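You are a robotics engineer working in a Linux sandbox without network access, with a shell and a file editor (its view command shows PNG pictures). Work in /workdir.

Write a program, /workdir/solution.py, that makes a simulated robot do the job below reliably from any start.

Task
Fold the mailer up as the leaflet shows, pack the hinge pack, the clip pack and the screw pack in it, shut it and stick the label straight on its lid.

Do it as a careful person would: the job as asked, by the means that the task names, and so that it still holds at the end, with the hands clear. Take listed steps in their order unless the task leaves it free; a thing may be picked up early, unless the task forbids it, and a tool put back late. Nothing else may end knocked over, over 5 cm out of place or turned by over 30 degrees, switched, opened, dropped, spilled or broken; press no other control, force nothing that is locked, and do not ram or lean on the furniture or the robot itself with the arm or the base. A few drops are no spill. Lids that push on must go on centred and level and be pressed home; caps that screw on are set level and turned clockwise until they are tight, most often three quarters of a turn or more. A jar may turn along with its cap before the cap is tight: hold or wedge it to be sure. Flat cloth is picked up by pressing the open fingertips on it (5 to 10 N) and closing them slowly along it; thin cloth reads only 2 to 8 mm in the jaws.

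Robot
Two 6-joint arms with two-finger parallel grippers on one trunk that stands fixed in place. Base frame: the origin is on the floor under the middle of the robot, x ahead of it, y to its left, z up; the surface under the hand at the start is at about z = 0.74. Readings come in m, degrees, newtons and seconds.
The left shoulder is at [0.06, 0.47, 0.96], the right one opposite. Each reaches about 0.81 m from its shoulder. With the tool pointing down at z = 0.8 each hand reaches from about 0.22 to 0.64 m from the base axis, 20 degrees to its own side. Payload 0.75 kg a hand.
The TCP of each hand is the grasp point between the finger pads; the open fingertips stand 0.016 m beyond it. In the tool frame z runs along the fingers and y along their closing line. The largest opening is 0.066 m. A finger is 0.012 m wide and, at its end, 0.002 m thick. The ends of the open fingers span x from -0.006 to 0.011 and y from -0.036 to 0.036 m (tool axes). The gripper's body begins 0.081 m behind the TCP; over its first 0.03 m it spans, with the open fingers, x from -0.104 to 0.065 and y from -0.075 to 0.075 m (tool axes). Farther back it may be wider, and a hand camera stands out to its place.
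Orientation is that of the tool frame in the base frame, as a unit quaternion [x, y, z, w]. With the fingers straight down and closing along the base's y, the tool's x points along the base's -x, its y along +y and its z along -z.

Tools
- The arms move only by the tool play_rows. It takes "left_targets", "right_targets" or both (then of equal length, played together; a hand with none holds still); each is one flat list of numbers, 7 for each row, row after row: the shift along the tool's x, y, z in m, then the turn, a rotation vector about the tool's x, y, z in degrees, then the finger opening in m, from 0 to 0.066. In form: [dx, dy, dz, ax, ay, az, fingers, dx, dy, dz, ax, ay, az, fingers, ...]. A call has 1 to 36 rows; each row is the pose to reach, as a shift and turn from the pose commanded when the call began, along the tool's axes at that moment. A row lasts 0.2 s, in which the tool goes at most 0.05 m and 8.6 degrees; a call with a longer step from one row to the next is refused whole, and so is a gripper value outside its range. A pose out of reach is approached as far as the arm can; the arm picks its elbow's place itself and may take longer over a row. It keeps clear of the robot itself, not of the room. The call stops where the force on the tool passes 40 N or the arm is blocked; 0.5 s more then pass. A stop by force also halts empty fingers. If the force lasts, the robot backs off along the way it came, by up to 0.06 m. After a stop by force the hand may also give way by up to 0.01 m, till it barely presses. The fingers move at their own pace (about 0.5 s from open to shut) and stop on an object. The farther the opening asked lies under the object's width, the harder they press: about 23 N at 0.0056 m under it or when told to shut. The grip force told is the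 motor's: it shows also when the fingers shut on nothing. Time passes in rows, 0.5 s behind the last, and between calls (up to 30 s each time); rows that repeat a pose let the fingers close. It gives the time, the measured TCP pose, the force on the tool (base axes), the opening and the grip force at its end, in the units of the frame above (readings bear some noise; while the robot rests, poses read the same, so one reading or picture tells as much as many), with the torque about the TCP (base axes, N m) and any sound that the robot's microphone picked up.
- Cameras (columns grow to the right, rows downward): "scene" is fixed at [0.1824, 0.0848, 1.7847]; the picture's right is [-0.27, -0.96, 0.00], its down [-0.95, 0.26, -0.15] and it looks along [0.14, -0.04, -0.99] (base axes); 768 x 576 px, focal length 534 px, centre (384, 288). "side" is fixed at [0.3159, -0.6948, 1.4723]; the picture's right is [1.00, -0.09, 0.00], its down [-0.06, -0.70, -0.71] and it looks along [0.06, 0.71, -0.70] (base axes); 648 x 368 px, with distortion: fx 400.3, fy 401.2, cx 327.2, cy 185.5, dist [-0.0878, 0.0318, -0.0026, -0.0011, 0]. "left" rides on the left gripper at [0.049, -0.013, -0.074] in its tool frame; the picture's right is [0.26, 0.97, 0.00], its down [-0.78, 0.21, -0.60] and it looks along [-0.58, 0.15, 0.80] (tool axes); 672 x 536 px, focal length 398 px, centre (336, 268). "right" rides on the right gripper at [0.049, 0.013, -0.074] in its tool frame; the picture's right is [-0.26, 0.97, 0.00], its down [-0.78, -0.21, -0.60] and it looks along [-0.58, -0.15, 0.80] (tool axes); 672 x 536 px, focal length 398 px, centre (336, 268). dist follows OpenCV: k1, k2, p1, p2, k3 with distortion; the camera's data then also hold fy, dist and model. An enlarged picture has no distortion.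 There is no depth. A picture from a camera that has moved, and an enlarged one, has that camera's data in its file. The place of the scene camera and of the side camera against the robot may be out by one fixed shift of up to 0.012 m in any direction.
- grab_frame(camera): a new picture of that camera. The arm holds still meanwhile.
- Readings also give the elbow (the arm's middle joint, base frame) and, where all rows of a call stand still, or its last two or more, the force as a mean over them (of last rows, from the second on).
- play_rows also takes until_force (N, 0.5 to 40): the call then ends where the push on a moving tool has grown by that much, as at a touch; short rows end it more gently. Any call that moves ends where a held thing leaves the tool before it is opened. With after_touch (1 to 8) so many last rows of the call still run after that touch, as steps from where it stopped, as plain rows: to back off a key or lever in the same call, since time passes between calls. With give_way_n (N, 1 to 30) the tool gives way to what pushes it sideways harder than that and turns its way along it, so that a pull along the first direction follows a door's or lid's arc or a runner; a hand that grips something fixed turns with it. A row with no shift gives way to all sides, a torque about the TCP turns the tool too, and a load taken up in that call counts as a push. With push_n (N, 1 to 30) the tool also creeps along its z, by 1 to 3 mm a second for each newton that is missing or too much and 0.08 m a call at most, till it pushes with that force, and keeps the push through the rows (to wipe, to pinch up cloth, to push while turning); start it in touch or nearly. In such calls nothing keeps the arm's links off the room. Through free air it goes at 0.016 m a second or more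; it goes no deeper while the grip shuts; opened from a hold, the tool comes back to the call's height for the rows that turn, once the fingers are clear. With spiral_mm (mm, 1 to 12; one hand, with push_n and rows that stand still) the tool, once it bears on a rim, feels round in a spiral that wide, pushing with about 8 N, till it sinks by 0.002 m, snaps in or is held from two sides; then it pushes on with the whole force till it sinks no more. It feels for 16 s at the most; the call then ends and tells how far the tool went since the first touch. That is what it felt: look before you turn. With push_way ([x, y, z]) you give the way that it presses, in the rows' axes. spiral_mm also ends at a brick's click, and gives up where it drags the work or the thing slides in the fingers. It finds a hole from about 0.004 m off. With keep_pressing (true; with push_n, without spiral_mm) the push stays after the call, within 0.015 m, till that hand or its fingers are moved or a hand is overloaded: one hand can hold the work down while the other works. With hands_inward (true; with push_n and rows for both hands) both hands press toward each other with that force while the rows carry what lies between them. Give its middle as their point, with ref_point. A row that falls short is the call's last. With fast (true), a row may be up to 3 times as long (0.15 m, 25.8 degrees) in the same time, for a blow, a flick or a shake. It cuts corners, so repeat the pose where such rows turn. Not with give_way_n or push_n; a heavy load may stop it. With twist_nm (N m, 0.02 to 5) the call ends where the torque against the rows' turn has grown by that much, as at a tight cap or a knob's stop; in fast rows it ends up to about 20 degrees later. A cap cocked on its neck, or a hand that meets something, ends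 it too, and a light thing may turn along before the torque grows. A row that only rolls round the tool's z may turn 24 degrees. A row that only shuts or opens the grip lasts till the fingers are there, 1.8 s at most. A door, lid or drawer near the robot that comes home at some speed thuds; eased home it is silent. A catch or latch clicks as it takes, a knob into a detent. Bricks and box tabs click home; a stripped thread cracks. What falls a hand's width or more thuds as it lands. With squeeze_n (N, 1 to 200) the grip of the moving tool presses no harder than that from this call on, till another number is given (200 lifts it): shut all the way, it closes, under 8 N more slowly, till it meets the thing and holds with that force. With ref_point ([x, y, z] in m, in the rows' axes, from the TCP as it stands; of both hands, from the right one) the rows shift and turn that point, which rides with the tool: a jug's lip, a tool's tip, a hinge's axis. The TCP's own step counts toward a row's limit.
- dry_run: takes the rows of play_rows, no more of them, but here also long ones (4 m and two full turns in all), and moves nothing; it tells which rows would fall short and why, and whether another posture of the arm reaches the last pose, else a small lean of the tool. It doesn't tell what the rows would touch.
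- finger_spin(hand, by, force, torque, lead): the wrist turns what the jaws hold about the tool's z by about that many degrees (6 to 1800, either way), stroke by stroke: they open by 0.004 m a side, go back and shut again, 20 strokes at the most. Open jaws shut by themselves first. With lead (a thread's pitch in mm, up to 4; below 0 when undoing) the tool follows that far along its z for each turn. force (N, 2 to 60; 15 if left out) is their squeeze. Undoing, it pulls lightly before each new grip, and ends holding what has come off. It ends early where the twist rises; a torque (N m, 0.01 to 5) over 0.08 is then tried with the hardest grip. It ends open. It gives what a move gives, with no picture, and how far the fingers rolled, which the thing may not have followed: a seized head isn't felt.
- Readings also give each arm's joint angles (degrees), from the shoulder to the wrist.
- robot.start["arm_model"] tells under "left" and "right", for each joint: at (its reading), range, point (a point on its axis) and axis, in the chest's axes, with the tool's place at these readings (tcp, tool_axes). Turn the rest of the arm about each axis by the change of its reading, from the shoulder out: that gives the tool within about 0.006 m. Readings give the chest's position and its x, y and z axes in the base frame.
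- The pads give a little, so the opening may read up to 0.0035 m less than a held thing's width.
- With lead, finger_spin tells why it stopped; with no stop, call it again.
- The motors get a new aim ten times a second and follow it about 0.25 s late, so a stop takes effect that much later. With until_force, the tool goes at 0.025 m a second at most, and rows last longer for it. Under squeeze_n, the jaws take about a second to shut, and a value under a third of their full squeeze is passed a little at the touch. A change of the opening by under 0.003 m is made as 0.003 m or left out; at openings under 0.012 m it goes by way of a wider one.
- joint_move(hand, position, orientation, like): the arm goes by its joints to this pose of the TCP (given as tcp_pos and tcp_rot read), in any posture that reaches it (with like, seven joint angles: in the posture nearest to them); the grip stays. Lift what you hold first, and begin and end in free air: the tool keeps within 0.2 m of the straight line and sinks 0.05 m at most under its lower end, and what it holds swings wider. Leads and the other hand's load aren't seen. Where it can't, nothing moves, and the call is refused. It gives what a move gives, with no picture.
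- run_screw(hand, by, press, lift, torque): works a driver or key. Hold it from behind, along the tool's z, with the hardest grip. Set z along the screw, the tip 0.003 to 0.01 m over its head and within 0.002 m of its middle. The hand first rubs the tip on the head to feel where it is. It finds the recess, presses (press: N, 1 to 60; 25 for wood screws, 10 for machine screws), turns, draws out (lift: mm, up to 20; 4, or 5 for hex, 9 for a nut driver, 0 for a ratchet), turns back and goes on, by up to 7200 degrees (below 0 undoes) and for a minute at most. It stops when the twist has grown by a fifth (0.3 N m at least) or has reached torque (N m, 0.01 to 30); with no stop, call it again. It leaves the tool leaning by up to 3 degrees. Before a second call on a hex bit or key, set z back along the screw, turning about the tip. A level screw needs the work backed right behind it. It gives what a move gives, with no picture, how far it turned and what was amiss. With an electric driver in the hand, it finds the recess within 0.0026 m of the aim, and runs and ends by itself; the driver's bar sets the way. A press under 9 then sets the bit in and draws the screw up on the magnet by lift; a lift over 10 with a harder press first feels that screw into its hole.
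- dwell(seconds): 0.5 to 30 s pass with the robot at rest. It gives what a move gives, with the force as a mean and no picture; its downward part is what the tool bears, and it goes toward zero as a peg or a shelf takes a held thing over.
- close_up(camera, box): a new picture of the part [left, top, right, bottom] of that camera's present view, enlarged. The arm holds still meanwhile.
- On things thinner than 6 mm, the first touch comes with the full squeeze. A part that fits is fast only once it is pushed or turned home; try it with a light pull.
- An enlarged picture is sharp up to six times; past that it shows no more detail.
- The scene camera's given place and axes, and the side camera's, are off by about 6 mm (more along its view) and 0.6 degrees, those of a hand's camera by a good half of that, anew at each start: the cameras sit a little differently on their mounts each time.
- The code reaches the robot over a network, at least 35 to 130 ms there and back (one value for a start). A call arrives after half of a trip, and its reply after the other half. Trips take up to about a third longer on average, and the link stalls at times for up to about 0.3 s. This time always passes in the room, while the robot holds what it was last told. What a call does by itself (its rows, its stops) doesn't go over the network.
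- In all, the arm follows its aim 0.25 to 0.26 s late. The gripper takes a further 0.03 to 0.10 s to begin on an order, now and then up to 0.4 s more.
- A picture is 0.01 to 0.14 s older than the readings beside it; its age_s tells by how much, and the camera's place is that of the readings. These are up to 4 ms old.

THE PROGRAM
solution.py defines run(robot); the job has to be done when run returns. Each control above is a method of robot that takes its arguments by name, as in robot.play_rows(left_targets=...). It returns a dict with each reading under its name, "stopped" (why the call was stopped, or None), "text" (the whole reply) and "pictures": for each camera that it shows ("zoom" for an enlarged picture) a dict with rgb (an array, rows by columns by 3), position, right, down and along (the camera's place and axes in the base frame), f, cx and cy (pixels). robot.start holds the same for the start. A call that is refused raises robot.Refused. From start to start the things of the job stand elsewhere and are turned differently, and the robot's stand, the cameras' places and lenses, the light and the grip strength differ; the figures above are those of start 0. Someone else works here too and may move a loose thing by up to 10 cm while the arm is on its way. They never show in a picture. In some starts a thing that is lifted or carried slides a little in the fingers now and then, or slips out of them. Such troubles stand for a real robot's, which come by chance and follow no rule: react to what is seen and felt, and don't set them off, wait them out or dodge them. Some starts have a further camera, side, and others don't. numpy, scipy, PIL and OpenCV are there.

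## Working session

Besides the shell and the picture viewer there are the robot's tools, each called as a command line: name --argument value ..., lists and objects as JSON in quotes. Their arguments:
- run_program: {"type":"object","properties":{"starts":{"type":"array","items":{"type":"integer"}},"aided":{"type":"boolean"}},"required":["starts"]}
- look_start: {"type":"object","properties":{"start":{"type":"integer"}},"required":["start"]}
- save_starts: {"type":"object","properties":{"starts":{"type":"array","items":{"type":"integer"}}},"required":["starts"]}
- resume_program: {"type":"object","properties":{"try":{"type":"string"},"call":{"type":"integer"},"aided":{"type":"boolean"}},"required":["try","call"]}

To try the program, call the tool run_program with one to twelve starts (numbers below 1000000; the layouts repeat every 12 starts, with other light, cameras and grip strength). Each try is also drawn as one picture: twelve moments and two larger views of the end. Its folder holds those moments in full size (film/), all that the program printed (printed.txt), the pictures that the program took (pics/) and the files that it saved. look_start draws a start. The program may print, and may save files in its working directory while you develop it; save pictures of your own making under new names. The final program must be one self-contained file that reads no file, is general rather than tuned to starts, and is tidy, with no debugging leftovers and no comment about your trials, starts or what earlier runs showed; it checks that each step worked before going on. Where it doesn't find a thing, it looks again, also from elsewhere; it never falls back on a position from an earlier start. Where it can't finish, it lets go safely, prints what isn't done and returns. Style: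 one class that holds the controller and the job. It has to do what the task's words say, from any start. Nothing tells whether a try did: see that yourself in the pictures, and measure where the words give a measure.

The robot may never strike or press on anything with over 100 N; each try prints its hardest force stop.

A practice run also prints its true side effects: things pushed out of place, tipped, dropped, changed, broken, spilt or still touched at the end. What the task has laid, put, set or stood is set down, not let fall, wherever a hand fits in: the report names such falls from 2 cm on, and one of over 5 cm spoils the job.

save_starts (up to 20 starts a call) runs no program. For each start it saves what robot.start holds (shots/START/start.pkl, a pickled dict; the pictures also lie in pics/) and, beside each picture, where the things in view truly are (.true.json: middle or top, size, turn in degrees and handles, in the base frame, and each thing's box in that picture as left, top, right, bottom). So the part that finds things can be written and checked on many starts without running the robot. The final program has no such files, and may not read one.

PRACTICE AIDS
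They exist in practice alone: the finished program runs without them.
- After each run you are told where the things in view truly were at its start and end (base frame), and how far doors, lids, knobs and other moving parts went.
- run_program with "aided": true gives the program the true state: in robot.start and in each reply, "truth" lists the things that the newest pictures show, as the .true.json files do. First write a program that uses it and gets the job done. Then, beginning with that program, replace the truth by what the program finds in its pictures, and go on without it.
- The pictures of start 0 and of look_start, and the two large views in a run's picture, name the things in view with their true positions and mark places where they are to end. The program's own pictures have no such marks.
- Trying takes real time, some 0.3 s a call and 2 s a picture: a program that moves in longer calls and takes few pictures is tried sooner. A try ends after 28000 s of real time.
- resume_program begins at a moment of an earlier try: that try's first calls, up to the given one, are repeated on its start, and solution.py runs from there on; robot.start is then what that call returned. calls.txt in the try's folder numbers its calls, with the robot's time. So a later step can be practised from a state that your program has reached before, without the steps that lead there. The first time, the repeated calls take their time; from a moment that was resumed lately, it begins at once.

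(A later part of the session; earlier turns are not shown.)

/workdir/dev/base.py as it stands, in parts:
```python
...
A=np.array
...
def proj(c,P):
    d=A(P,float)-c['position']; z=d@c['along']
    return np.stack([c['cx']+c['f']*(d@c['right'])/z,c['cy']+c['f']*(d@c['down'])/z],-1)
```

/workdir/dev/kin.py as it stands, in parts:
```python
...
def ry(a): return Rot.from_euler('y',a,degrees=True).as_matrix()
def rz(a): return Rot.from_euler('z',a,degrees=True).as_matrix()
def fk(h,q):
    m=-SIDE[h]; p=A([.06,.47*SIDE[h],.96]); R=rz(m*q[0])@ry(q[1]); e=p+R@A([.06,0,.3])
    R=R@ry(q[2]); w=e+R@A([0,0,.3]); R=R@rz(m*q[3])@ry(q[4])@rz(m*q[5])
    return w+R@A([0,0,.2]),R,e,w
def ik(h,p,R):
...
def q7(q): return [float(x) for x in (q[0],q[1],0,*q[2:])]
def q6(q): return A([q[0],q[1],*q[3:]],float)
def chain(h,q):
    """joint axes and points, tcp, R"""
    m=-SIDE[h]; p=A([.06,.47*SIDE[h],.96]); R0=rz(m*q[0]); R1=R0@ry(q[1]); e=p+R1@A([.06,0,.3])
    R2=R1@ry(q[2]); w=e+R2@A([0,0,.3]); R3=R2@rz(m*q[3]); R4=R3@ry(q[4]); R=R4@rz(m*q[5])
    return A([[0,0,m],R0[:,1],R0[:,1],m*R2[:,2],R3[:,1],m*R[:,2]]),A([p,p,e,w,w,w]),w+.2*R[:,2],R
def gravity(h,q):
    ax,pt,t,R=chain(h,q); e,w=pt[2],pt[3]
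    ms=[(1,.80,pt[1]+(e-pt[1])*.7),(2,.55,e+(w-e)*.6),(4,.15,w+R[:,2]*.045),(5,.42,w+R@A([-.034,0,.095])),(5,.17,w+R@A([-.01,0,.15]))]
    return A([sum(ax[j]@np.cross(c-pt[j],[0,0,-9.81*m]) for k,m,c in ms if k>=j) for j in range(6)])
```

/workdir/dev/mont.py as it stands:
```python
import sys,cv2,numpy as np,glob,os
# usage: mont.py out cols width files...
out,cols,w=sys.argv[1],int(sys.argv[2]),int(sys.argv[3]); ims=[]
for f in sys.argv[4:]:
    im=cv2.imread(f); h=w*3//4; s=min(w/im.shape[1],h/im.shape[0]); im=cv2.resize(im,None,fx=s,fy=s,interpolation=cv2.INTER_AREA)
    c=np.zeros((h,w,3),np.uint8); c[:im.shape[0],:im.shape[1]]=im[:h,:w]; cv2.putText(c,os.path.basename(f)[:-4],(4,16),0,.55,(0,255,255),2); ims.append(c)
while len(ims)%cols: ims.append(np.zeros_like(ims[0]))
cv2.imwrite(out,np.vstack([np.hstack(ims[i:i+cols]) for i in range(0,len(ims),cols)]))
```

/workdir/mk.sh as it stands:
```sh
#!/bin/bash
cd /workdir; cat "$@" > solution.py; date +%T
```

```bash
cd /workdir; cat > dev/ctl.py <<'E'
TIP=A([.001,0,.016])
KJ=A([43,265,227,10.4,37,10.4])
def lagmodel(h,q):
    g=gravity(h,q)
    return A([0,.42+.133*g[1],.15*g[2]-.1,g[3],.5*g[4],0]),A([.33,.08+.098*g[1],.1+.15*g[2],.25,.2,.5])
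class Ctl:
    """works in the box frame B,b (mm); poses are those of the finger tips"""
    def __init__(s,robot,off,shift):
        s.r=robot; s.last=robot.start; s.T={}; s.upd(s.last); s.off=off; s.shift=shift; s.cams=dict(robot.start['pictures'])
        s.cmd={h:s.read(h) for h in H}; s.grip={h:float(np.clip(s.last[h+'_opening'],0,.066))*1000 for h in H}
        s.dir={h:np.zeros(6) for h in H}; s.trim={h:np.zeros(6) for h in H}; s.F={h:np.zeros(3) for h in H}
        s.B=np.eye(3); s.b=np.zeros(3); s.qd={h:s.q(h) for h in H}; s.k=0
    def upd(s,r):
        if 'left_tcp_pos' in r: s.last=r
        for t in r.get('truth') or []: s.T[t['name']]=dict(t,t=r.get('t',s.last['t']))
        return r
    def read(s,h): return A(s.last[h+'_tcp_pos'],float),Rot.from_quat(s.last[h+'_tcp_rot']).as_matrix()
    def q(s,h):
        q=q6(s.last[h+'_joint angles']); c=ik(h,*s.read(h))
        if c:
            c=min(c,key=lambda x:abs(x-q).sum())
            if abs(c-q).max()<1: return c
        return q
    def setbox(s,c,yaw): s.B=rz(yaw); s.b=A([c[0],c[1],.74])
    def W(s,p): return s.b+s.B@A(p,float)/1000
    def toB(s,P): return (A(P)-s.b)@s.B*1000
    def poseq(s,h,q):
        t,R,_,_=fk(h,q+s.off[h]); return s.toB(t+R@TIP+s.shift[h]),s.B.T@R
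    def pose(s,h): return s.poseq(h,s.q(h))
    def aim(s,h): return s.poseq(h,s.qd[h])
    def solve(s,h,p,R,near):
        R=s.B@R; c=ik(h,s.W(p)-R@TIP-s.shift[h],R)
        if not c: raise ValueError(f'no reach {h} {np.round(p)} z={np.round((s.B.T@R)[:,2],2)}')
        return min(c,key=lambda x:abs(x-near).sum())-s.off[h]
    def qcmd(s,h,q,d,F):
        sag,fr=lagmodel(h,q); ax,pt,t,R=chain(h,q); tau=A([ax[j]@np.cross(t+R@TIP-pt[j],s.B@F) for j in range(6)])
        return q-sag+fr*d+s.trim[h]+np.degrees(tau/KJ)
    def jm(s,h,p,R,near=(40,30,90,0,60,0)):
        q=s.solve(h,p,R,A(near)); d=np.sign(q-s.q(h)); s.trim[h][:]=0; s.F[h]=np.zeros(3); qc=s.qcmd(h,q,d,s.F[h]); t,Rc,_,_=fk(h,qc)
        r=s.upd(s.r.joint_move(hand=h,position=t.tolist(),orientation=Rot.from_matrix(Rc).as_quat().tolist(),like=q7(qc)))
        s.cmd[h]=(t,Rc); s.qd[h]=q; s.dir[h]=d; return r
    def path(s,h,way,step=25,turn=6):
        p0,R0=s.aim(h); g0=s.grip[h]; F0=s.F[h]; out=[]
        for w in way:
            w=list(w)+[None]*4
            p1=p0 if w[0] is None else A(w[0],float); R1=R0 if w[1] is None else w[1]; g1=g0 if w[2] is None else w[2]; F1=F0 if w[3] is None else A(w[3],float)
            rv=Rot.from_matrix(R0.T@R1).as_rotvec()
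            n=max(1,int(np.ceil(np.linalg.norm(p1-p0)/step-1e-3)),int(np.ceil(np.degrees(np.linalg.norm(rv))/turn-1e-3)),int(np.ceil(np.linalg.norm(F1-F0)/2)))
            for i in range(1,n+1): out.append((p0+(p1-p0)*i/n,R0@Rot.from_rotvec(rv*i/n).as_matrix(),g1,F0+(F1-F0)*i/n))
            p0,R0,g0,F0=p1,R1,g1,F1
        return out
    def play(s,paths,**k):
        n=max(map(len,paths.values())); rows={}
        for h,P in paths.items():
            q=s.qd[h]; d=s.dir[h]; rows[h]=[]
            for p,R,g,F in P+[P[-1]]*(n-len(P)):
                q1=s.solve(h,p,R,q+s.off[h]); d=np.clip(d+(q1-q)/.1,-1,1); q=q1
                rows[h].append((q,d,g,F))
        return s.send(rows,**k)
    def send(s,rows,**k):
        n=max(map(len,rows.values()))
        for i in range(0,n,36):
            a={}; end={}
            for h,P in rows.items():
                c,C=s.cmd[h]; out=[]
                for q,d,g,F in P[i:i+36]:
                    t,R,_,_=fk(h,s.qcmd(h,q,d,F)); out+=[*(C.T@(t-c)),*Rot.from_matrix(C.T@R).as_rotvec(degrees=True),np.clip(g/1000,0,.066)]
                a[h+'_targets']=[float(x) for x in out]; end[h]=(t,R,q,d,g,F)
            r=s.upd(s.r.play_rows(**a,**k))
            for h,(t,R,q,d,g,F) in end.items(): s.cmd[h]=(t,R); s.qd[h]=q; s.dir[h]=d; s.grip[h]=g; s.F[h]=F
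            if r['stopped']:
                print('STOP',r['stopped'])
                for h in rows: s.cmd[h]=s.read(h); s.qd[h]=s.q(h); s.F[h]=np.zeros(3)
                break
        return r
    def settle(s,*hs,tol=.8,n=4):
        for i in range(n):
            rows={}
            for h in hs:
                if np.linalg.norm(s.pose(h)[0]-s.aim(h)[0])<tol: continue
                e=s.qd[h]-s.q(h); d=s.dir[h].copy(); big=abs(e)>A([.04,.04,.05,.1,.1,.3])
                same=big&(e*d>0); s.trim[h]+=np.where(same,e,0); flip=big&~same; s.trim[h]+=np.where(flip,e*.5,0); d[flip]=np.sign(e[flip])
                rows[h]=[(s.qd[h],d,s.grip[h],s.F[h])]
            if not rows: break
            s.send(rows)
    def go(s,h,*way,step=25,turn=6,**k): return s.play({h:s.path(h,way,step,turn)},**k)
    def show(s,tag,*hs):
        for h in hs:
            p,R=s.pose(h); a,Ra=s.aim(h)
            print(f"{tag} t={s.last['t']} {h[0]} p={np.round(p,1)} err={np.round(p-a,1)} rot={np.round(Rot.from_matrix(R@Ra.T).as_rotvec(degrees=True),1)} F={np.round(A(s.last[h+'_wrist_force'])@s.B)} op={s.last[h+'_opening']*1000:.1f}",s.last.get('sound') or '')
    def snap(s,name,cams=('scene','side'),at=(0,30,30),size=.42):
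        s.k+=1
        for c in cams:
            if c in H: p=s.upd(s.r.grab_frame(camera=c))['pictures'][c]
            else:
                C=s.cams[c]; P=s.W(at); u,v=proj(C,P); d=(P-C['position'])@C['along']; hh,ww=C['rgb'].shape[:2]
                w=min(size*C['f']/d/2,ww/2,hh/2*4/3); h=w*.75; u=np.clip(u,w,ww-w); v=np.clip(v,h,hh-h)
                p=s.upd(s.r.close_up(camera=c,box=[int(u-w),int(v-h),int(u+w),int(v+h)]))['pictures']['zoom']
            cv2.imwrite(f's{s.k:02d}_{name}_{c}.png',p['rgb'][:,:,::-1])
        s.state(name)
    def state(s,tag=''):
        ab={'left':'L','right':'R','front':'f','back':'b','outer':'o','inner':'i','wall':'w','top':'t','ear':'e','lid':'lid','wing':'wing'}
        o=[]
        for n,t in sorted(s.T.items()):
            if 'now' in t and t['t']>=s.last['t']-.6 and abs(t['now'])>.5: o.append(''.join(ab.get(w,w) for w in n.split()[1:])+f"={t['now']:.0f}")
        m=s.T.get('mailer'); print('  ##',tag,'box',np.round(s.toB(m['centre'])),round(m['yaw']-np.degrees(np.arctan2(s.B[1,0],s.B[0,0]))),'tilt',m['tilt'],'' if m['t']>=s.last['t']-.6 else '(old)',' '.join(o))
def tool(az,pitch,roll=0):
    """points toward azimuth az (box frame), pitch below level; roll 0: fingers close sideways, hand camera below"""
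    return rz(az)@ry(90+pitch)@rz(roll)
E
cat > dev/cal11.py <<'E'
OFF={'left':A([.34,.0,-.05,0,-2.3,2.75]),'right':A([-1.07,-.1,-.1,3.8,2.4,-.55])}
SHIFT={'left':A([-.0066,.0027,.0010]),'right':A([.0063,-.0005,-.0005])}
E
cat > dev/e3.py <<'E'
def run(robot):
    c=Ctl(robot,OFF,SHIFT); c.setbox([.342,.010],-81)
    c.jm('right',(260,0,80),tool(180,50,90))
    c.jm('left',(-30,0,60),tool(10,60,0)); c.go('left',(None,None,0)); c.show('a','left'); c.settle('left'); c.show('a','left')
    for z in (12,8,5,3,1,-1,-3,-6):
        c.go('left',((-30,0,z),)); c.show(f'z{z}','left')
    c.go('left',((-30,0,3),None,None,(0,0,-6))); c.show('press','left')
    c.go('right',(None,None,0),((225,0,15),)); c.settle('right'); c.show('b','right')
    for z in (8,5,3,1,-1,-3):
        c.go('right',((225,0,z),)); c.show(f'z{z}','right')
    c.snap('touch',('scene','side','right'),at=(190,0,0),size=.2)
    c.go('right',((225,0,0),))
    for x in (215,210,205,200,190,180):
        c.go('right',((x,0,0),),step=5); c.show(f'x{x}','right')
    c.snap('push',('scene','side','right'),at=(190,0,0),size=.2)
    for z in (4,8,12,20):
        c.go('right',((180,0,z),),step=4); c.show(f'z{z}','right'); c.snap('up',('side',),at=(190,0,0),size=.2)
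    c.show('end','left')
E
./mk.sh dev/base.py dev/kin.py dev/ctl.py dev/cal11.py dev/e3.py
cat > lr.sh <<'E'
#!/bin/bash
# last run: print, and montage of snaps.  usage: lr.sh cols width [glob]
cd /workdir; D=$(ls -d runs/* | sort -V | tail -1); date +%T; echo $D
if [ -n "$1" ]; then python3 dev/mont.py tmp/a.png $1 $2 $(cd $D; ls ${3:-s[0-9]*.png} | sed "s#^#$D/#"); fi
E
chmod +x lr.sh
```

```text
05:11:26
```

run_program --starts '[11]' --aided true

```text
start 11: the program ran to its end; ended at 35 s after 47 calls; force stops 0; side effects: pk mailer is still touched; picture: runs/005_start11/film.png
truly, at the start (base frame, m): mailer middle [0.342, 0.01, 0.741], turned -81.0 degrees; hinge pack middle [0.405, 0.233, 0.748], turned 148.0 degrees; mailer inside top [0.346, 0.011, 0.743], turned -81.0 degrees; clip pack middle [0.309, 0.279, 0.748], turned -5.0 degrees; screw pack middle [0.574, 0.427, 0.748], turned 124.0 degrees; label middle [0.455, -0.428, 0.815], turned -66.0 degrees; mailer left back ear middle [0.403, 0.14, 0.741], turned to 0.0 degrees (shut 90.0, open 0.0); mailer left inner wall middle [0.313, 0.195, 0.741], turned to 0.0 degrees (shut 90.0, open 0.0); mailer left lid wing middle [0.486, 0.141, 0.741], turned to 0.0 degrees (shut 90.0, open 0.0); mailer right outer wall middle [0.362, -0.114, 0.741], turned to -0.0 degrees (shut 90.0, open 0.0); mailer left wall top middle [0.317, 0.165, 0.741], turned to 0.0 degrees (shut 90.0, open 0.0); mailer right wall top middle [0.367, -0.145, 0.741], turned to 0.0 degrees (shut 90.0, open 0.0); mailer right front ear middle [0.282, -0.12, 0.741], turned to -0.0 degrees (shut 90.0, open 0.0); mailer right inner wall middle [0.371, -0.175, 0.741], turned to 0.0 degrees (shut 90.0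, open 0.0); mailer left outer wall middle [0.322, 0.134, 0.741], turned to -0.0 degrees (shut 90.0, open 0.0); mailer right back ear middle [0.44, -0.095, 0.741], turned to 0.0 degrees (shut 90.0, open 0.0)
truly, at the end (base frame, m): mailer middle [0.336, 0.036, 0.741], turned -83.0 degrees; hinge pack middle [0.405, 0.233, 0.748], turned 148.0 degrees; mailer inside top [0.34, 0.036, 0.743], turned -83.0 degrees; clip pack middle [0.309, 0.279, 0.748], turned -5.0 degrees; screw pack middle [0.574, 0.427, 0.748], turned 124.0 degrees; label middle [0.455, -0.428, 0.815], turned -66.0 degrees; mailer right inner wall middle [0.36, -0.15, 0.742], turned to -0.0 degrees (shut 90.0, open 0.0); mailer right wall top middle [0.356, -0.12, 0.742], turned to -0.0 degrees (shut 90.0, open 0.0); mailer front wall middle [0.255, 0.025, 0.742], turned to 0.0 degrees (shut 90.0, open 0.0); mailer back wall middle [0.417, 0.046, 0.741], turned to -0.0 degrees (shut 90.0, open 0.0); mailer right outer wall middle [0.352, -0.089, 0.742], turned to 0.0 degrees (shut 90.0, open 0.0); mailer left outer wall middle [0.32, 0.161, 0.742], turned to 0.0 degrees (shut 90.0, open 0.0); mailer right back ear middle [0.431, -0.071, 0.742], turned to 0.0 degrees (shut 90.0, open 0.0); mailer left front ear middle [0.241, 0.143, 0.742], turned to 0.0 degrees (shut 90.0, open 0.0); mailer right front ear middle [0.272, -0.092, 0.742], turned to 0.0 degrees (shut 90.0, open 0.0); mailer left back ear middle [0.4, 0.164, 0.742], turned to 0.0 degrees (shut 90.0, open 0.0)
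truly, parts that move: mailer left back ear turns from 90 (shut) to 0 (open) degrees: 0 at the start, 0 to 0 on the way, 0 at the end; mailer left inner wall turns from 90 (shut) to 0 (open) degrees: 0 at the start, 0 to 0 on the way, -0 at the end; mailer left lid wing turns from 90 (shut) to 0 (open) degrees: 0 at the start, 0 to 0 on the way, 0 at the end; mailer right outer wall turns from 90 (shut) to 0 (open) degrees: -0 at the start, -0 to -0 on the way, 0 at the end; mailer left wall top turns from 90 (shut) to 0 (open) degrees: 0 at the start, 0 to 0 on the way, -0 at the end; mailer right wall top turns from 90 (shut) to 0 (open) degrees: 0 at the start, 0 to 0 on the way, -0 at the end; mailer right front ear turns from 90 (shut) to 0 (open) degrees: -0 at the start, -0 to -0 on the way, 0 at the end; mailer right inner wall turns from 90 (shut) to 0 (open) degrees: 0 at the start, 0 to 0 on the way, -0 at the end
 rot=[ 0.7 -0.8 -0.1] F=[-6. -3.  9.] op=0.0 
z-1 t=12.2 l p=[-24.7   1.9   7.9] err=[5.3 1.9 8.9] rot=[ 0.7 -1.  -0. ] F=[-3. -1.  8.] op=0.0 
z-3 t=13.0 l p=[-24.2   2.2   7.8] err=[ 5.8  2.2 10.8] rot=[ 0.8 -1.1 -0.1] F=[-7. -3. 12.] op=0.0 
z-6 t=13.8 l p=[-22.6   3.5   7.7] err=[ 7.4  3.5 13.7] rot=[ 1.  -1.5 -0.1] F=[-7. -4. 16.] op=0.0 
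press t=14.9 l p=[-26.8  -0.5   7.7] err=[ 3.2 -0.5  4.7] rot=[ 0.4 -0.3 -0.8] F=[4. 3. 2.] op=0.0 
b t=19.9 r p=[224.3   1.   15.4] err=[-0.7  1.   0.4] rot=[-0.2 -0.  -0.7] F=[-0.  3. -3.] op=0.0 
z8 t=20.6 r p=[224.2   0.9   8.6] err=[-0.8  0.9  0.6] rot=[ 0.1 -0.1 -0.6] F=[ 1. -2.  3.] op=0.0 
z5 t=21.4 r p=[224.5  -0.5   4.6] err=[-0.5 -0.5 -0.4] rot=[-0.  -0.3 -0.4] F=[ 1. -3.  3.] op=0.0 
z3 t=22.2 r p=[224.5  -1.    2.5] err=[-0.5 -1.  -0.5] rot=[ 0.  -0.3 -0.3] F=[ 1. -3.  4.] op=0.0 
z1 t=22.9 r p=[224.5  -0.8   1. ] err=[-0.5 -0.8  0. ] rot=[ 0.1 -0.3 -0.2] F=[ 2. -4.  5.] op=0.0 
z-1 t=23.7 r p=[224.4  -0.8   1. ] err=[-0.6 -0.8  2. ] rot=[ 0.1 -0.2 -0.1] F=[ 3. -5. 10.] op=0.0 
z-3 t=24.5 r p=[224.4  -0.6   1. ] err=[-0.6 -0.6  4. ] rot=[0.4 0.1 0. ] F=[ 7. -7. 15.] op=0.0 
  ## touch box [-0. -2.  1.] 0 tilt 0  
x215 t=26.6 r p=[214.7  -0.4   1.2] err=[-0.3 -0.4  1.2] rot=[-0.3 -0.1 -1.2] F=[ 2. -6.  4.] op=0.0 
x210 t=27.4 r p=[214.5  -0.3   1.2] err=[ 4.5 -0.3  1.2] rot=[-0.5 -0.  -1.2] F=[ 6. -6.  8.] op=0.0 
x205 t=28.2 r p=[214.2   0.1   1.1] err=[9.2 0.1 1.1] rot=[-0.7 -0.1 -1.7] F=[11. -9. 12.] op=0.0 
x200 t=28.9 r p=[212.2   2.4   0.8] err=[12.2  2.4  0.8] rot=[-0.9 -0.  -2.3] F=[ 16. -10.  14.] op=0.0 
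x190 t=29.9 r p=[193.2   3.1   0.6] err=[3.2 3.1 0.6] rot=[-0.1 -0.1 -1.4] F=[ 3. -4.  5.] op=0.0 
x180 t=30.9 r p=[190.2   6.5   0.7] err=[10.2  6.5  0.7] rot=[-0.3 -0.3 -2.4] F=[ 8. -5.  6.] op=0.0 
  ## push box [-23.  -2.   1.] -1 tilt 0  
z4 t=31.9 r p=[185.2   3.3   2.8] err=[ 5.2  3.3 -1.2] rot=[-0.3 -0.5 -1.4] F=[ 2.  3. -4.] op=0.0 
  ## up box [-26.  -2.   1.] -1 tilt 0  
z8 t=32.8 r p=[179.5  -1.3   7.6] err=[-0.5 -1.3 -0.4] rot=[-0.2 -0.1 -0.3] F=[-1.  3. -5.] op=0.0 
  ## up box [-27.  -2.   1.] -2 tilt 0  
z12 t=33.6 r p=[179.4  -1.4  10.7] err=[-0.6 -1.4 -1.3] rot=[-0.2 -0.1 -0.3] F=[-1.  4. -4.] op=0.0 
  ## up box [-27.  -2.   1.] -2 tilt 0  
z20 t=34.7 r p=[179.1  -1.3  19.1] err=[-0.9 -1.3 -0.9] rot=[-0.3 -0.1 -0.2] F=[-1.  3. -4.] op=0.0 
  ## up box [-27.  -2.   1.] -2 tilt 0  
end t=34.7 l p=[-30.3  -2.3   7.8] err=[-0.3 -2.3  4.8] rot=[ 0.3 -0.  -0.9] F=[1. 1. 3.] op=0.0
```

```bash
cd /workdir; ./lr.sh 4 400; cat $(ls -d runs/* | tail -1)/printed.txt
```

```text
05:12:45
runs/005_start11
a t=5.0 l p=[-30.7  -2.2  59. ] err=[-0.7 -2.2 -1. ] rot=[ 0.   0.1 -0.3] F=[1. 2. 2.] op=0.0 
a t=7.3 l p=[-29.6   0.3  60. ] err=[ 0.4  0.3 -0. ] rot=[ 0.3 -0.   0.2] F=[-4. -2.  0.] op=0.0 
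z12 t=8.3 l p=[-29.2  -0.4  13.2] err=[ 0.8 -0.4  1.2] rot=[ 0.3 -0.1 -0.3] F=[-2. -1.  4.] op=0.0 
z8 t=9.1 l p=[-27.7   0.7   9.5] err=[2.3 0.7 1.5] rot=[ 0.3 -0.2 -0.2] F=[-3. -2.  3.] op=0.0 
z5 t=9.8 l p=[-27.5   1.    7.8] err=[2.5 1.  2.8] rot=[ 0.5 -0.3 -0. ] F=[-2. -1.  3.] op=0.0 
z3 t=10.6 l p=[-26.2   1.2   7.9] err=[3.8 1.2 4.9] rot=[ 0.5 -0.5 -0.1] F=[-3. -2.  5.] op=0.0 
z1 t=11.4 l p=[-25.2   1.8   7.9] err=[4.8 1.8 6.9] rot=[ 0.7 -0.8 -0.1] F=[-6. -3.  9.] op=0.0 
z-1 t=12.2 l p=[-24.7   1.9   7.9] err=[5.3 1.9 8.9] rot=[ 0.7 -1.  -0. ] F=[-3. -1.  8.] op=0.0 
z-3 t=13.0 l p=[-24.2   2.2   7.8] err=[ 5.8  2.2 10.8] rot=[ 0.8 -1.1 -0.1] F=[-7. -3. 12.] op=0.0 
z-6 t=13.8 l p=[-22.6   3.5   7.7] err=[ 7.4  3.5 13.7] rot=[ 1.  -1.5 -0.1] F=[-7. -4. 16.] op=0.0 
press t=14.9 l p=[-26.8  -0.5   7.7] err=[ 3.2 -0.5  4.7] rot=[ 0.4 -0.3 -0.8] F=[4. 3. 2.] op=0.0 
b t=19.9 r p=[224.3   1.   15.4] err=[-0.7  1.   0.4] rot=[-0.2 -0.  -0.7] F=[-0.  3. -3.] op=0.0 
z8 t=20.6 r p=[224.2   0.9   8.6] err=[-0.8  0.9  0.6] rot=[ 0.1 -0.1 -0.6] F=[ 1. -2.  3.] op=0.0 
z5 t=21.4 r p=[224.5  -0.5   4.6] err=[-0.5 -0.5 -0.4] rot=[-0.  -0.3 -0.4] F=[ 1. -3.  3.] op=0.0 
z3 t=22.2 r p=[224.5  -1.    2.5] err=[-0.5 -1.  -0.5] rot=[ 0.  -0.3 -0.3] F=[ 1. -3.  4.] op=0.0 
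z1 t=22.9 r p=[224.5  -0.8   1. ] err=[-0.5 -0.8  0. ] rot=[ 0.1 -0.3 -0.2] F=[ 2. -4.  5.] op=0.0 
z-1 t=23.7 r p=[224.4  -0.8   1. ] err=[-0.6 -0.8  2. ] rot=[ 0.1 -0.2 -0.1] F=[ 3. -5. 10.] op=0.0 
z-3 t=24.5 r p=[224.4  -0.6   1. ] err=[-0.6 -0.6  4. ] rot=[0.4 0.1 0. ] F=[ 7. -7. 15.] op=0.0 
  ## touch box [-0. -2.  1.] 0 tilt 0  
x215 t=26.6 r p=[214.7  -0.4   1.2] err=[-0.3 -0.4  1.2] rot=[-0.3 -0.1 -1.2] F=[ 2. -6.  4.] op=0.0 
x210 t=27.4 r p=[214.5  -0.3   1.2] err=[ 4.5 -0.3  1.2] rot=[-0.5 -0.  -1.2] F=[ 6. -6.  8.] op=0.0 
x205 t=28.2 r p=[214.2   0.1   1.1] err=[9.2 0.1 1.1] rot=[-0.7 -0.1 -1.7] F=[11. -9. 12.] op=0.0 
x200 t=28.9 r p=[212.2   2.4   0.8] err=[12.2  2.4  0.8] rot=[-0.9 -0.  -2.3] F=[ 16. -10.  14.] op=0.0 
x190 t=29.9 r p=[193.2   3.1   0.6] err=[3.2 3.1 0.6] rot=[-0.1 -0.1 -1.4] F=[ 3. -4.  5.] op=0.0 
x180 t=30.9 r p=[190.2   6.5   0.7] err=[10.2  6.5  0.7] rot=[-0.3 -0.3 -2.4] F=[ 8. -5.  6.] op=0.0 
  ## push box [-23.  -2.   1.] -1 tilt 0  
z4 t=31.9 r p=[185.2   3.3   2.8] err=[ 5.2  3.3 -1.2] rot=[-0.3 -0.5 -1.4] F=[ 2.  3. -4.] op=0.0 
  ## up box [-26.  -2.   1.] -1 tilt 0  
z8 t=32.8 r p=[179.5  -1.3   7.6] err=[-0.5 -1.3 -0.4] rot=[-0.2 -0.1 -0.3] F=[-1.  3. -5.] op=0.0 
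  ## up box [-27.  -2.   1.] -2 tilt 0  
z12 t=33.6 r p=[179.4  -1.4  10.7] err=[-0.6 -1.4 -1.3] rot=[-0.2 -0.1 -0.3] F=[-1.  4. -4.] op=0.0 
  ## up box [-27.  -2.   1.] -2 tilt 0  
z20 t=34.7 r p=[179.1  -1.3  19.1] err=[-0.9 -1.3 -0.9] rot=[-0.3 -0.1 -0.2] F=[-1.  3. -4.] op=0.0 
  ## up box [-27.  -2.   1.] -2 tilt 0  
end t=34.7 l p=[-30.3  -2.3   7.8] err=[-0.3 -2.3  4.8] rot=[ 0.3 -0.  -0.9] F=[1. 1. 3.] op=0.0 
```

View /workdir/tmp/a.png

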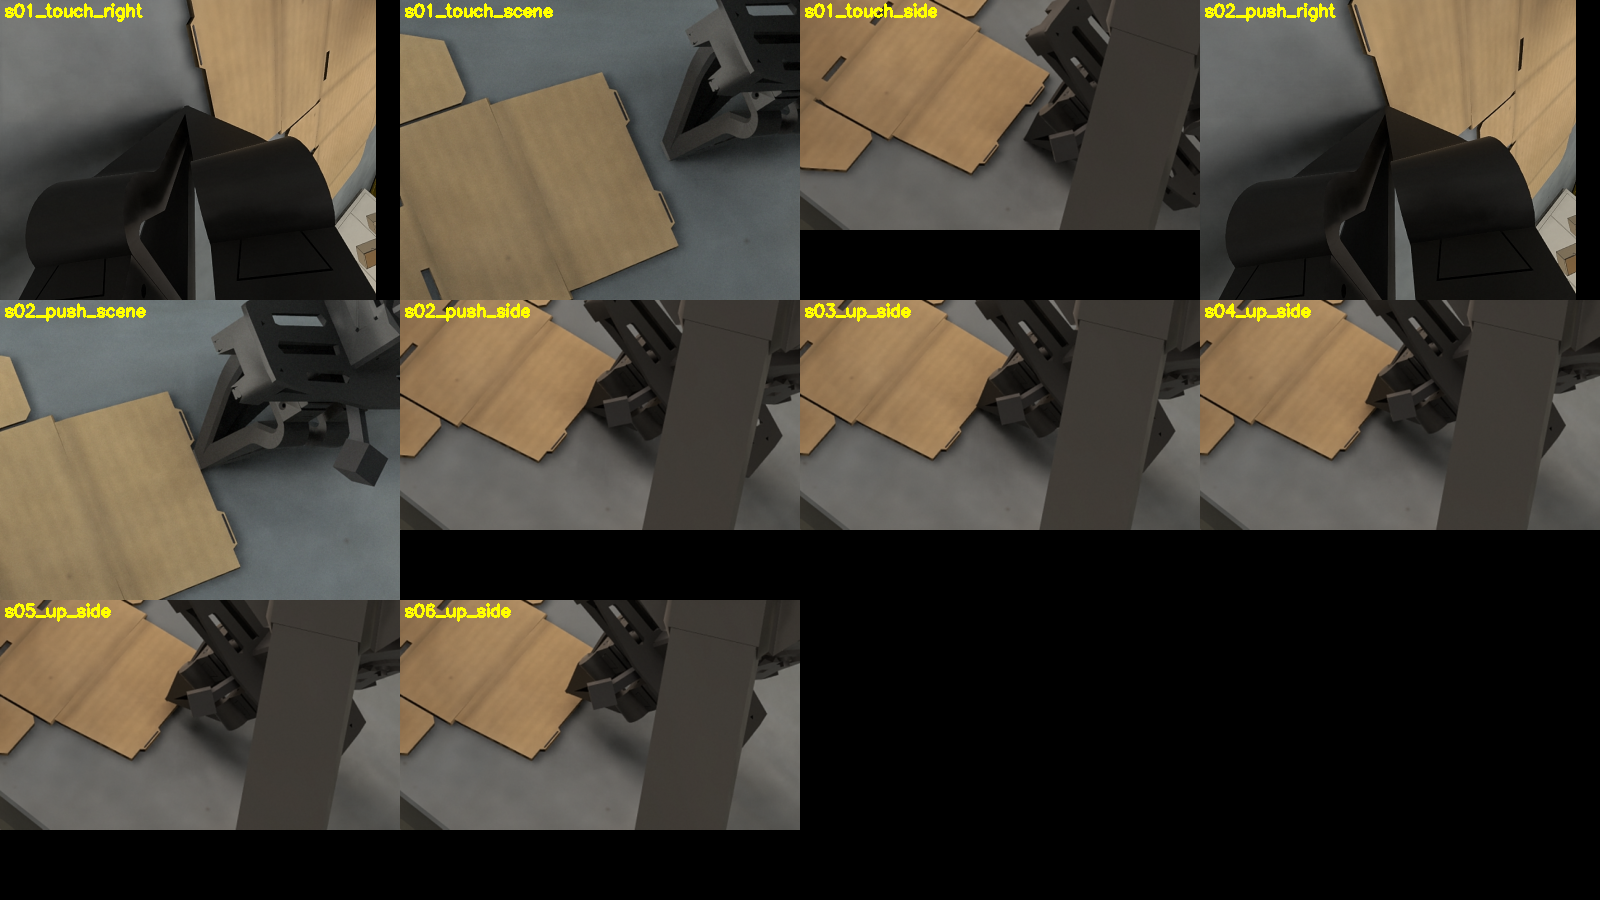

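```bash
cd /workdir; cat >> dev/base.py <<'E'
def print(*a):
    with open('log.txt','a') as f: f.write(' '.join(map(str,a))+'\n')
E
cat > dev/e3.py <<'E'
def run(robot):
    c=Ctl(robot,OFF,SHIFT); c.setbox([.342,.010],-81)
    c.jm('right',(260,0,80),tool(180,45,90))
    c.jm('left',(-30,0,60),tool(10,60,0)); c.go('left',(None,None,0),((-30,0,15),)); c.settle('left')
    c.go('left',((-30,0,-8),),step=8); c.show('press','left')
    c.go('right',(None,None,0),((222,0,15),)); c.settle('right')
    c.go('right',((222,0,0.5),),((208,0,0.5),),step=5); c.show('push','right')
    for x,z in ((208,3),(207,6),(205,9),(202,13),(195,20),(185,30)):
        c.go('right',((x,0,z),),step=4); c.show(f'z{z}','right'); c.snap('up',('scene',),at=(170,0,0),size=.25)
    c.show('end','left')
E
./mk.sh dev/base.py dev/kin.py dev/ctl.py dev/cal11.py dev/e3.py; sed -i 's#^if \[#cat $D/log.txt 2>/dev/null | tail -${N:-70}\nif [#' lr.sh
```

```text
05:12:59
```

run_program --starts '[11]' --aided true

```text
start 11: the program ran to its end; ended at 22 s after 25 calls; force stops 0; side effects: pk mailer is still touched; picture: runs/006_start11/film.png
truly, at the start (base frame, m): mailer middle [0.342, 0.01, 0.741], turned -81.0 degrees; hinge pack middle [0.405, 0.233, 0.748], turned 148.0 degrees; mailer inside top [0.346, 0.011, 0.743], turned -81.0 degrees; clip pack middle [0.309, 0.279, 0.748], turned -5.0 degrees; screw pack middle [0.574, 0.427, 0.748], turned 124.0 degrees; label middle [0.455, -0.428, 0.815], turned -66.0 degrees; mailer left back ear middle [0.403, 0.14, 0.741], turned to 0.0 degrees (shut 90.0, open 0.0); mailer left inner wall middle [0.313, 0.195, 0.741], turned to 0.0 degrees (shut 90.0, open 0.0); mailer left lid wing middle [0.486, 0.141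, 0.741], turned to 0.0 degrees (shut 90.0, open 0.0); mailer right outer wall middle [0.362, -0.114, 0.741], turned to -0.0 degrees (shut 90.0, open 0.0); mailer left wall top middle [0.317, 0.165, 0.741], turned to 0.0 degrees (shut 90.0, open 0.0); mailer right wall top middle [0.367, -0.145, 0.741], turned to 0.0 degrees (shut 90.0, open 0.0); mailer right front ear middle [0.282, -0.12, 0.741], turned to -0.0 degrees (shut 90.0, open 0.0); mailer right inner wall middle [0.371, -0.175, 0.741], turned to 0.0 degrees (shut 90.0, open 0.0); mailer left outer wall middle [0.322, 0.134, 0.741], turned to -0.0 degrees (shut 90.0, open 0.0); mailer right back ear middle [0.44, -0.095, 0.741], turned to 0.0 degrees (shut 90.0, open 0.0)
truly, at the end (base frame, m): mailer middle [0.348, 0.001, 0.741], turned -81.0 degrees; hinge pack middle [0.405, 0.233, 0.748], turned 148.0 degrees; mailer inside top [0.352, 0.002, 0.743], turned -81.0 degrees; clip pack middle [0.309, 0.279, 0.748], turned -5.0 degrees; screw pack middle [0.574, 0.427, 0.748], turned 124.0 degrees; label middle [0.455, -0.428, 0.815], turned -66.0 degrees; mailer right inner wall middle [0.379, -0.183, 0.742], turned to 0.0 degrees (shut 90.0, open 0.0); mailer right wall top middle [0.374, -0.153, 0.742], turned to -0.0 degrees (shut 90.0, open 0.0); mailer right outer wall middle [0.369, -0.123, 0.742], turned to 0.0 degrees (shut 90.0, open 0.0); mailer front wall middle [0.268, -0.012, 0.742], turned to 0.0 degrees (shut 90.0, open 0.0); mailer back wall middle [0.429, 0.015, 0.741], turned to 0.0 degrees (shut 90.0, open 0.0); mailer left outer wall middle [0.328, 0.126, 0.742], turned to 0.0 degrees (shut 90.0, open 0.0); mailer right front ear middle [0.289, -0.129, 0.742], turned to 0.0 degrees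 (shut 90.0, open 0.0); mailer left front ear middle [0.25, 0.105, 0.742], turned to 0.0 degrees (shut 90.0, open 0.0); mailer right back ear middle [0.447, -0.103, 0.742], turned to 0.0 degrees (shut 90.0, open 0.0); mailer left back ear middle [0.408, 0.131, 0.742], turned to 0.0 degrees (shut 90.0, open 0.0)
truly, parts that move: mailer left back ear turns from 90 (shut) to 0 (open) degrees: 0 at the start, 0 to 0 on the way, 0 at the end; mailer left inner wall turns from 90 (shut) to 0 (open) degrees: 0 at the start, 0 to 0 on the way, -0 at the end; mailer left lid wing turns from 90 (shut) to 0 (open) degrees: 0 at the start, 0 to 0 on the way, 0 at the end; mailer right outer wall turns from 90 (shut) to 0 (open) degrees: -0 at the start, -0 to -0 on the way, 0 at the end; mailer left wall top turns from 90 (shut) to 0 (open) degrees: 0 at the start, 0 to 0 on the way, -0 at the end; mailer right wall top turns from 90 (shut) to 0 (open) degrees: 0 at the start, 0 to 0 on the way, -0 at the end; mailer right front ear turns from 90 (shut) to 0 (open) degrees: -0 at the start, -0 to -0 on the way, 0 at the end; mailer right inner wall turns from 90 (shut) to 0 (open) degrees: 0 at the start, 0 to 0 on the way, 0 at the end
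```

```bash
cd /workdir; ./lr.sh 3 400
```

```text
05:14:02
runs/006_start11
press t=9.0 l p=[-20.6   4.9   7.7] err=[ 9.4  4.9 15.7] rot=[ 0.9 -1.8 -0. ] F=[-8. -4. 18.] op=0.0 
push t=16.0 r p=[221.1   1.    1. ] err=[13.1  1.   0.5] rot=[-0.8 -0.  -1.6] F=[ 14. -10.  15.] op=0.0 
z3 t=16.8 r p=[220.8   4.7   1.1] err=[12.8  4.7 -1.9] rot=[-0.6 -0.6 -1.9] F=[ 8. -0.  0.] op=0.0 
  ## up box [9. 5. 1.] 0 tilt 0  
z6 t=17.7 r p=[214.5   2.8   4.7] err=[ 7.5  2.8 -1.3] rot=[-0.2 -0.4 -1.2] F=[ 1.  3. -4.] op=0.0 
  ## up box [9. 5. 1.] 0 tilt 0  
z9 t=18.5 r p=[204.7  -1.8   7.8] err=[-0.3 -1.8 -1.2] rot=[-0.4 -0.3 -0.1] F=[-1.  4. -4.] op=0.0 
  ## up box [9. 5. 1.] 0 tilt 0  
z13 t=19.6 r p=[202.1  -1.8  11.4] err=[ 0.1 -1.8 -1.6] rot=[-0.4 -0.3 -0.2] F=[-0.  4. -3.] op=0.0 
  ## up box [10.  5.  1.] 0 tilt 0  
z20 t=20.9 r p=[195.3  -2.1  18.4] err=[ 0.3 -2.1 -1.6] rot=[-0.5 -0.2 -0.2] F=[ 1.  0. -4.] op=0.0 
  ## up box [10.  5.  1.] 0 tilt 0  
z30 t=22.4 r p=[185.8  -0.9  28.2] err=[ 0.8 -0.9 -1.8] rot=[-0.7 -0.4 -0.2] F=[ 1. -1. -3.] op=0.0 
  ## up box [10.  5.  1.] 0 tilt 0  
end t=22.4 l p=[-19.1   5.7   7.6] err=[10.9  5.7 15.6] rot=[ 1.1 -1.9  0. ] F=[-7. -3. 17.] op=0.0 
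```

```bash
cd /workdir; cat >> dev/ctl.py <<'E'
def low(p,R,g=66):
    """tips' middle when the lower finger's inner corner is at p"""
    y=R[:,1]*np.sign(R[2,1]); return A(p,float)+y*g/2
E
cat > dev/cal11.py <<'E'
OFF={'left':A([.34,.0,-.05,0,-2.3,2.75]),'right':A([-1.07,-.1,-.1,3.8,2.4,-.55])}
SHIFT={'left':A([-.0066,.0027,-.0015]),'right':A([.0063,-.0005,0])}
E
cat > dev/e3.py <<'E'
def run(robot):
    c=Ctl(robot,OFF,SHIFT); c.setbox([.342,.010],-81)
    R=tool(180,32,90); c.jm('right',low((240,0,40),R),R)
    c.jm('left',(-30,0,60),tool(10,60,0)); c.go('left',(None,None,0),((-30,0,15),)); c.settle('left')
    c.go('left',((-30,0,3),),(None,None,None,(0,0,-20)),step=8); c.show('press','left')
    for pitch in (32,50,70):
        R=tool(180,pitch,90)
        c.go('right',(low((226,0,30),R),R),(low((226,0,10),R),)); c.settle('right')
        c.go('right',(low((224,0,.5),R),),(low((205,0,.5),R),),step=4); c.show('push','right'); print(low((205,0,.5),R))
        c.snap('push',('scene',),at=(190,0,0),size=.2)
        for x,z in ((204,3),(203,6),(202,9),(200,13),(195,20)):
            c.go('right',(low((x,0,z),R),),step=4); c.show(f'z{z}','right')
        c.snap('up',('scene',),at=(170,0,0),size=.25)
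        c.go('right',(low((235,0,25),R),))
    c.show('end','left')
E
./mk.sh dev/base.py dev/kin.py dev/ctl.py dev/cal11.py dev/e3.py
```

```text
05:14:22
```

run_program --starts '[11]' --aided true

```text
start 11: the program ran to its end; ended at 48 s after 49 calls; force stops 0; side effects: pk mailer is still touched; picture: runs/007_start11/film.png
truly, at the start (base frame, m): mailer middle [0.342, 0.01, 0.741], turned -81.0 degrees; hinge pack middle [0.405, 0.233, 0.748], turned 148.0 degrees; mailer inside top [0.346, 0.011, 0.743], turned -81.0 degrees; clip pack middle [0.309, 0.279, 0.748], turned -5.0 degrees; screw pack middle [0.574, 0.427, 0.748], turned 124.0 degrees; label middle [0.455, -0.428, 0.815], turned -66.0 degrees; mailer left back ear middle [0.403, 0.14, 0.741], turned to 0.0 degrees (shut 90.0, open 0.0); mailer left inner wall middle [0.313, 0.195, 0.741], turned to 0.0 degrees (shut 90.0, open 0.0); mailer left lid wing middle [0.486, 0.141, 0.741], turned to 0.0 degrees (shut 90.0, open 0.0); mailer right outer wall middle [0.362, -0.114, 0.741], turned to -0.0 degrees (shut 90.0, open 0.0); mailer left wall top middle [0.317, 0.165, 0.741], turned to 0.0 degrees (shut 90.0, open 0.0); mailer right wall top middle [0.367, -0.145, 0.741], turned to 0.0 degrees (shut 90.0, open 0.0); mailer right front ear middle [0.282, -0.12, 0.741], turned to -0.0 degrees (shut 90.0, open 0.0); mailer right inner wall middle [0.371, -0.175, 0.741], turned to 0.0 degrees (shut 90.0, open 0.0); mailer left outer wall middle [0.322, 0.134, 0.741], turned to -0.0 degrees (shut 90.0, open 0.0); mailer right back ear middle [0.44, -0.095, 0.741], turned to 0.0 degrees (shut 90.0, open 0.0)
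truly, at the end (base frame, m): mailer middle [0.342, 0.01, 0.741], turned -81.0 degrees; hinge pack middle [0.405, 0.233, 0.748], turned 148.0 degrees; mailer inside top [0.346, 0.01, 0.743], turned -81.0 degrees; clip pack middle [0.309, 0.279, 0.748], turned -5.0 degrees; screw pack middle [0.574, 0.427, 0.748], turned 124.0 degrees; label middle [0.455, -0.428, 0.815], turned -66.0 degrees; mailer right inner wall middle [0.372, -0.175, 0.742], turned to 0.5 degrees (shut 90.0, open 0.0); mailer right wall top middle [0.367, -0.145, 0.742], turned to 0.3 degrees (shut 90.0, open 0.0); mailer front wall middle [0.262, -0.003, 0.742], turned to 0.0 degrees (shut 90.0, open 0.0); mailer back wall middle [0.423, 0.023, 0.742], turned to 0.0 degrees (shut 90.0, open 0.0); mailer left outer wall middle [0.322, 0.134, 0.742], turned to 0.0 degrees (shut 90.0, open 0.0); mailer right outer wall middle [0.362, -0.115, 0.741], turned to -0.0 degrees (shut 90.0, open 0.0); mailer left front ear middle [0.244, 0.114, 0.742], turned to 0.0 degrees (shut 90.0, open 0.0); mailer left back ear middle [0.403, 0.139, 0.742], turned to 0.0 degrees (shut 90.0, open 0.0); mailer left wall top middle [0.317, 0.164, 0.742], turned to -0.0 degrees (shut 90.0, open 0.0); mailer right back ear middle [0.44, -0.095, 0.742], turned to 0.0 degrees (shut 90.0, open 0.0)
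truly, parts that move: mailer left back ear turns from 90 (shut) to 0 (open) degrees: 0 at the start, 0 to 0 on the way, 0 at the end; mailer left inner wall turns from 90 (shut) to 0 (open) degrees: 0 at the start, 0 to 0 on the way, -0 at the end; mailer left lid wing turns from 90 (shut) to 0 (open) degrees: 0 at the start, 0 to 0 on the way, 0 at the end; mailer right outer wall turns from 90 (shut) to 0 (open) degrees: -0 at the start, -0 to 3.2 on the way, -0 at the end; mailer left wall top turns from 90 (shut) to 0 (open) degrees: 0 at the start, 0 to 0 on the way, -0 at the end; mailer right wall top turns from 90 (shut) to 0 (open) degrees: 0 at the start, -0.2 to 7.1 on the way, 0.3 at the end; mailer right front ear turns from 90 (shut) to 0 (open) degrees: -0 at the start, -0 to -0 on the way, 0 at the end; mailer right inner wall turns from 90 (shut) to 0 (open) degrees: 0 at the start, -0.1 to 7.1 on the way, 0.5 at the end
```

```bash
cd /workdir; ./lr.sh 3 400
```

```text
05:15:50
runs/007_start11
press t=11.8 l p=[-28.8   2.2   5.1] err=[1.2 2.2 2.1] rot=[ 1.4  0.3 -2. ] F=[-1.  1. 23.] op=0.0 
push t=17.2 r p=[203.8   6.1  30.3] err=[16.3  6.1  1.9] rot=[-0.8  0.4 -2.3] F=[ 14. -10.  14.] op=64.9 
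[187.5127  -0.      28.4856]
  ## push box [ 1. -0.  1.] 0 tilt 0  
z3 t=18.1 r p=[194.4   4.7  30.7] err=[ 7.9  4.7 -0.3] rot=[-0.6 -0.  -1.6] F=[ 5. -0.  1.] op=65.9 
z6 t=19.0 r p=[194.    4.3  32.1] err=[ 8.5  4.3 -1.9] rot=[-0.2 -0.4 -1.3] F=[ 4.  3. -3.] op=65.9 
z9 t=19.7 r p=[193.7   3.8  33.6] err=[ 9.2  3.8 -3.3] rot=[-0.4 -0.7 -1.2] F=[ 4.  3. -4.] op=65.9 
z13 t=20.7 r p=[193.2   3.8  36.9] err=[10.7  3.8 -4.1] rot=[-0.4 -0.7 -0.9] F=[ 5.  2. -4.] op=65.9 
z20 t=22.0 r p=[192.1   4.2  42.8] err=[14.6  4.2 -5.1] rot=[-0.5 -0.8 -1.5] F=[ 8.  2. -4.] op=65.9 
  ## up box [ 1. -0.  1.] 0 tilt 0  Riw=6 Rwt=5
push t=29.7 r p=[196.7   3.8  23.1] err=[16.9  3.8  1.4] rot=[-1.1 -0.  -2.3] F=[ 18. -14.  20.] op=65.9 
[179.7205  -0.      21.712 ]
  ## push box [ 1. -0.  1.] 0 tilt 0  Row=1
z3 t=30.6 r p=[185.8   4.   23.9] err=[ 7.1  4.  -0.3] rot=[-0.  -0.3 -1.3] F=[ 4. -1. -3.] op=65.9 
z6 t=31.4 r p=[185.7   3.9  25.2] err=[ 8.   3.9 -2. ] rot=[-0.1 -0.4 -1.2] F=[ 5. -0. -5.] op=65.9 
z9 t=32.1 r p=[185.3   3.7  27.8] err=[ 8.6  3.7 -2.4] rot=[-0.1 -0.4 -1. ] F=[ 6. -3. -4.] op=65.9 
z13 t=33.1 r p=[185.    4.   30.9] err=[10.3  4.  -3.3] rot=[-0.  -0.5 -1. ] F=[ 7. -2. -4.] op=65.9 
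z20 t=34.3 r p=[183.7   3.9  37.6] err=[14.   3.9 -3.6] rot=[-0.3 -0.7 -1.3] F=[ 9. -2. -3.] op=65.9 
  ## up box [ 1. -0.  1.] 0 tilt 0  Riw=7 Row=1 Rwt=7
push t=42.2 r p=[180.6   1.6  11.6] err=[ 6.6  1.6 -0.2] rot=[-0.3 -0.6 -0.7] F=[ 8. -7.  5.] op=65.9 
[173.9901  -0.      11.7867]
  ## push box [ 1. -0.  1.] 0 tilt 0  
z3 t=43.0 r p=[180.1   1.7  12.4] err=[ 7.1  1.7 -1.9] rot=[-0.4 -0.6 -0.6] F=[ 5. -0. -3.] op=65.9 
z6 t=43.8 r p=[180.4   1.5  14.9] err=[ 8.4  1.5 -2.4] rot=[-0.4 -0.5 -0.3] F=[ 7. -2. -3.] op=65.9 
z9 t=44.6 r p=[180.3   1.6  18.4] err=[ 9.3  1.6 -1.9] rot=[-0.4 -0.6 -0.4] F=[ 5. -2. -4.] op=65.9 
z13 t=45.5 r p=[179.9   1.9  21.5] err=[10.9  1.9 -2.8] rot=[-0.7 -0.7 -0.6] F=[ 6. -2. -4.] op=65.9 
z20 t=46.7 r p=[178.9   2.1  26.5] err=[14.9  2.1 -4.8] rot=[-0.9 -0.9 -1. ] F=[ 9. -4. -3.] op=65.9 
  ## up box [ 1. -0.  1.] 0 tilt 0  Riw=5 Row=3 Rwt=5
end t=47.8 l p=[-29.3   2.1   5.1] err=[0.7 2.1 2.1] rot=[ 1.3  0.4 -2.1] F=[-4.  0. 23.] op=0.0 
```

```bash
cd /workdir; cat > dev/e4.py <<'E'
def run(robot):
    c=Ctl(robot,OFF,SHIFT); c.setbox([.342,.010],-81)
    R=tool(180,55,90); g=14; c.jm('right',low((170,76,50),R,g),R); c.go('right',(None,None,g))
    c.jm('left',(-60,40,60),tool(20,55,0)); c.go('left',(None,None,0),((-60,70,15),)); c.settle('left')
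    c.go('left',((-60,70,3),),(None,None,None,(0,0,-20)),step=8); c.show('press','left')
    pt=lambda a,r:low((95.5+r*np.cos(np.radians(a)),76,1.5+r*np.sin(np.radians(a))),R,g)
    sn=lambda n:c.snap(n,('scene',),at=(110,76,20),size=.2)
    c.go('right',(low((155,76,10),R,g),)); c.settle('right')
    c.go('right',(low((152,76,.8),R,g),),(low((134,76,.8),R,g),),step=4); c.show('push','right')
    c.go('right',*[(pt(a,39),) for a in range(4,45,5)]); c.show('crank','right'); sn('crank')
    c.go('right',(pt(44,70),)); sn('rel'); robot.dwell(seconds=5); c.upd(robot.dwell(seconds=1)); sn('rel5')
    R=tool(180,35,90)
    c.go('right',(low((165,76,10),R,g),R,0)); g=0
    def face(a,r=36):
        a=np.radians(a); return A([95.5+r*np.cos(a)+3.5*np.sin(a),76,1.5+r*np.sin(a)-3.5*np.cos(a)])
    a0=10
    for top in (60,90,110,130):
        c.go('right',*[(face(a),) for a in range(a0,top+1,10)]); c.show('face','right'); sn(f'f{top}')
        c.go('right',*[(face(a),) for a in range(top,a0-1,-10)]); sn(f'r{top}')
E
./mk.sh dev/base.py dev/kin.py dev/ctl.py dev/cal11.py dev/e4.py
```

```text
05:16:31
```

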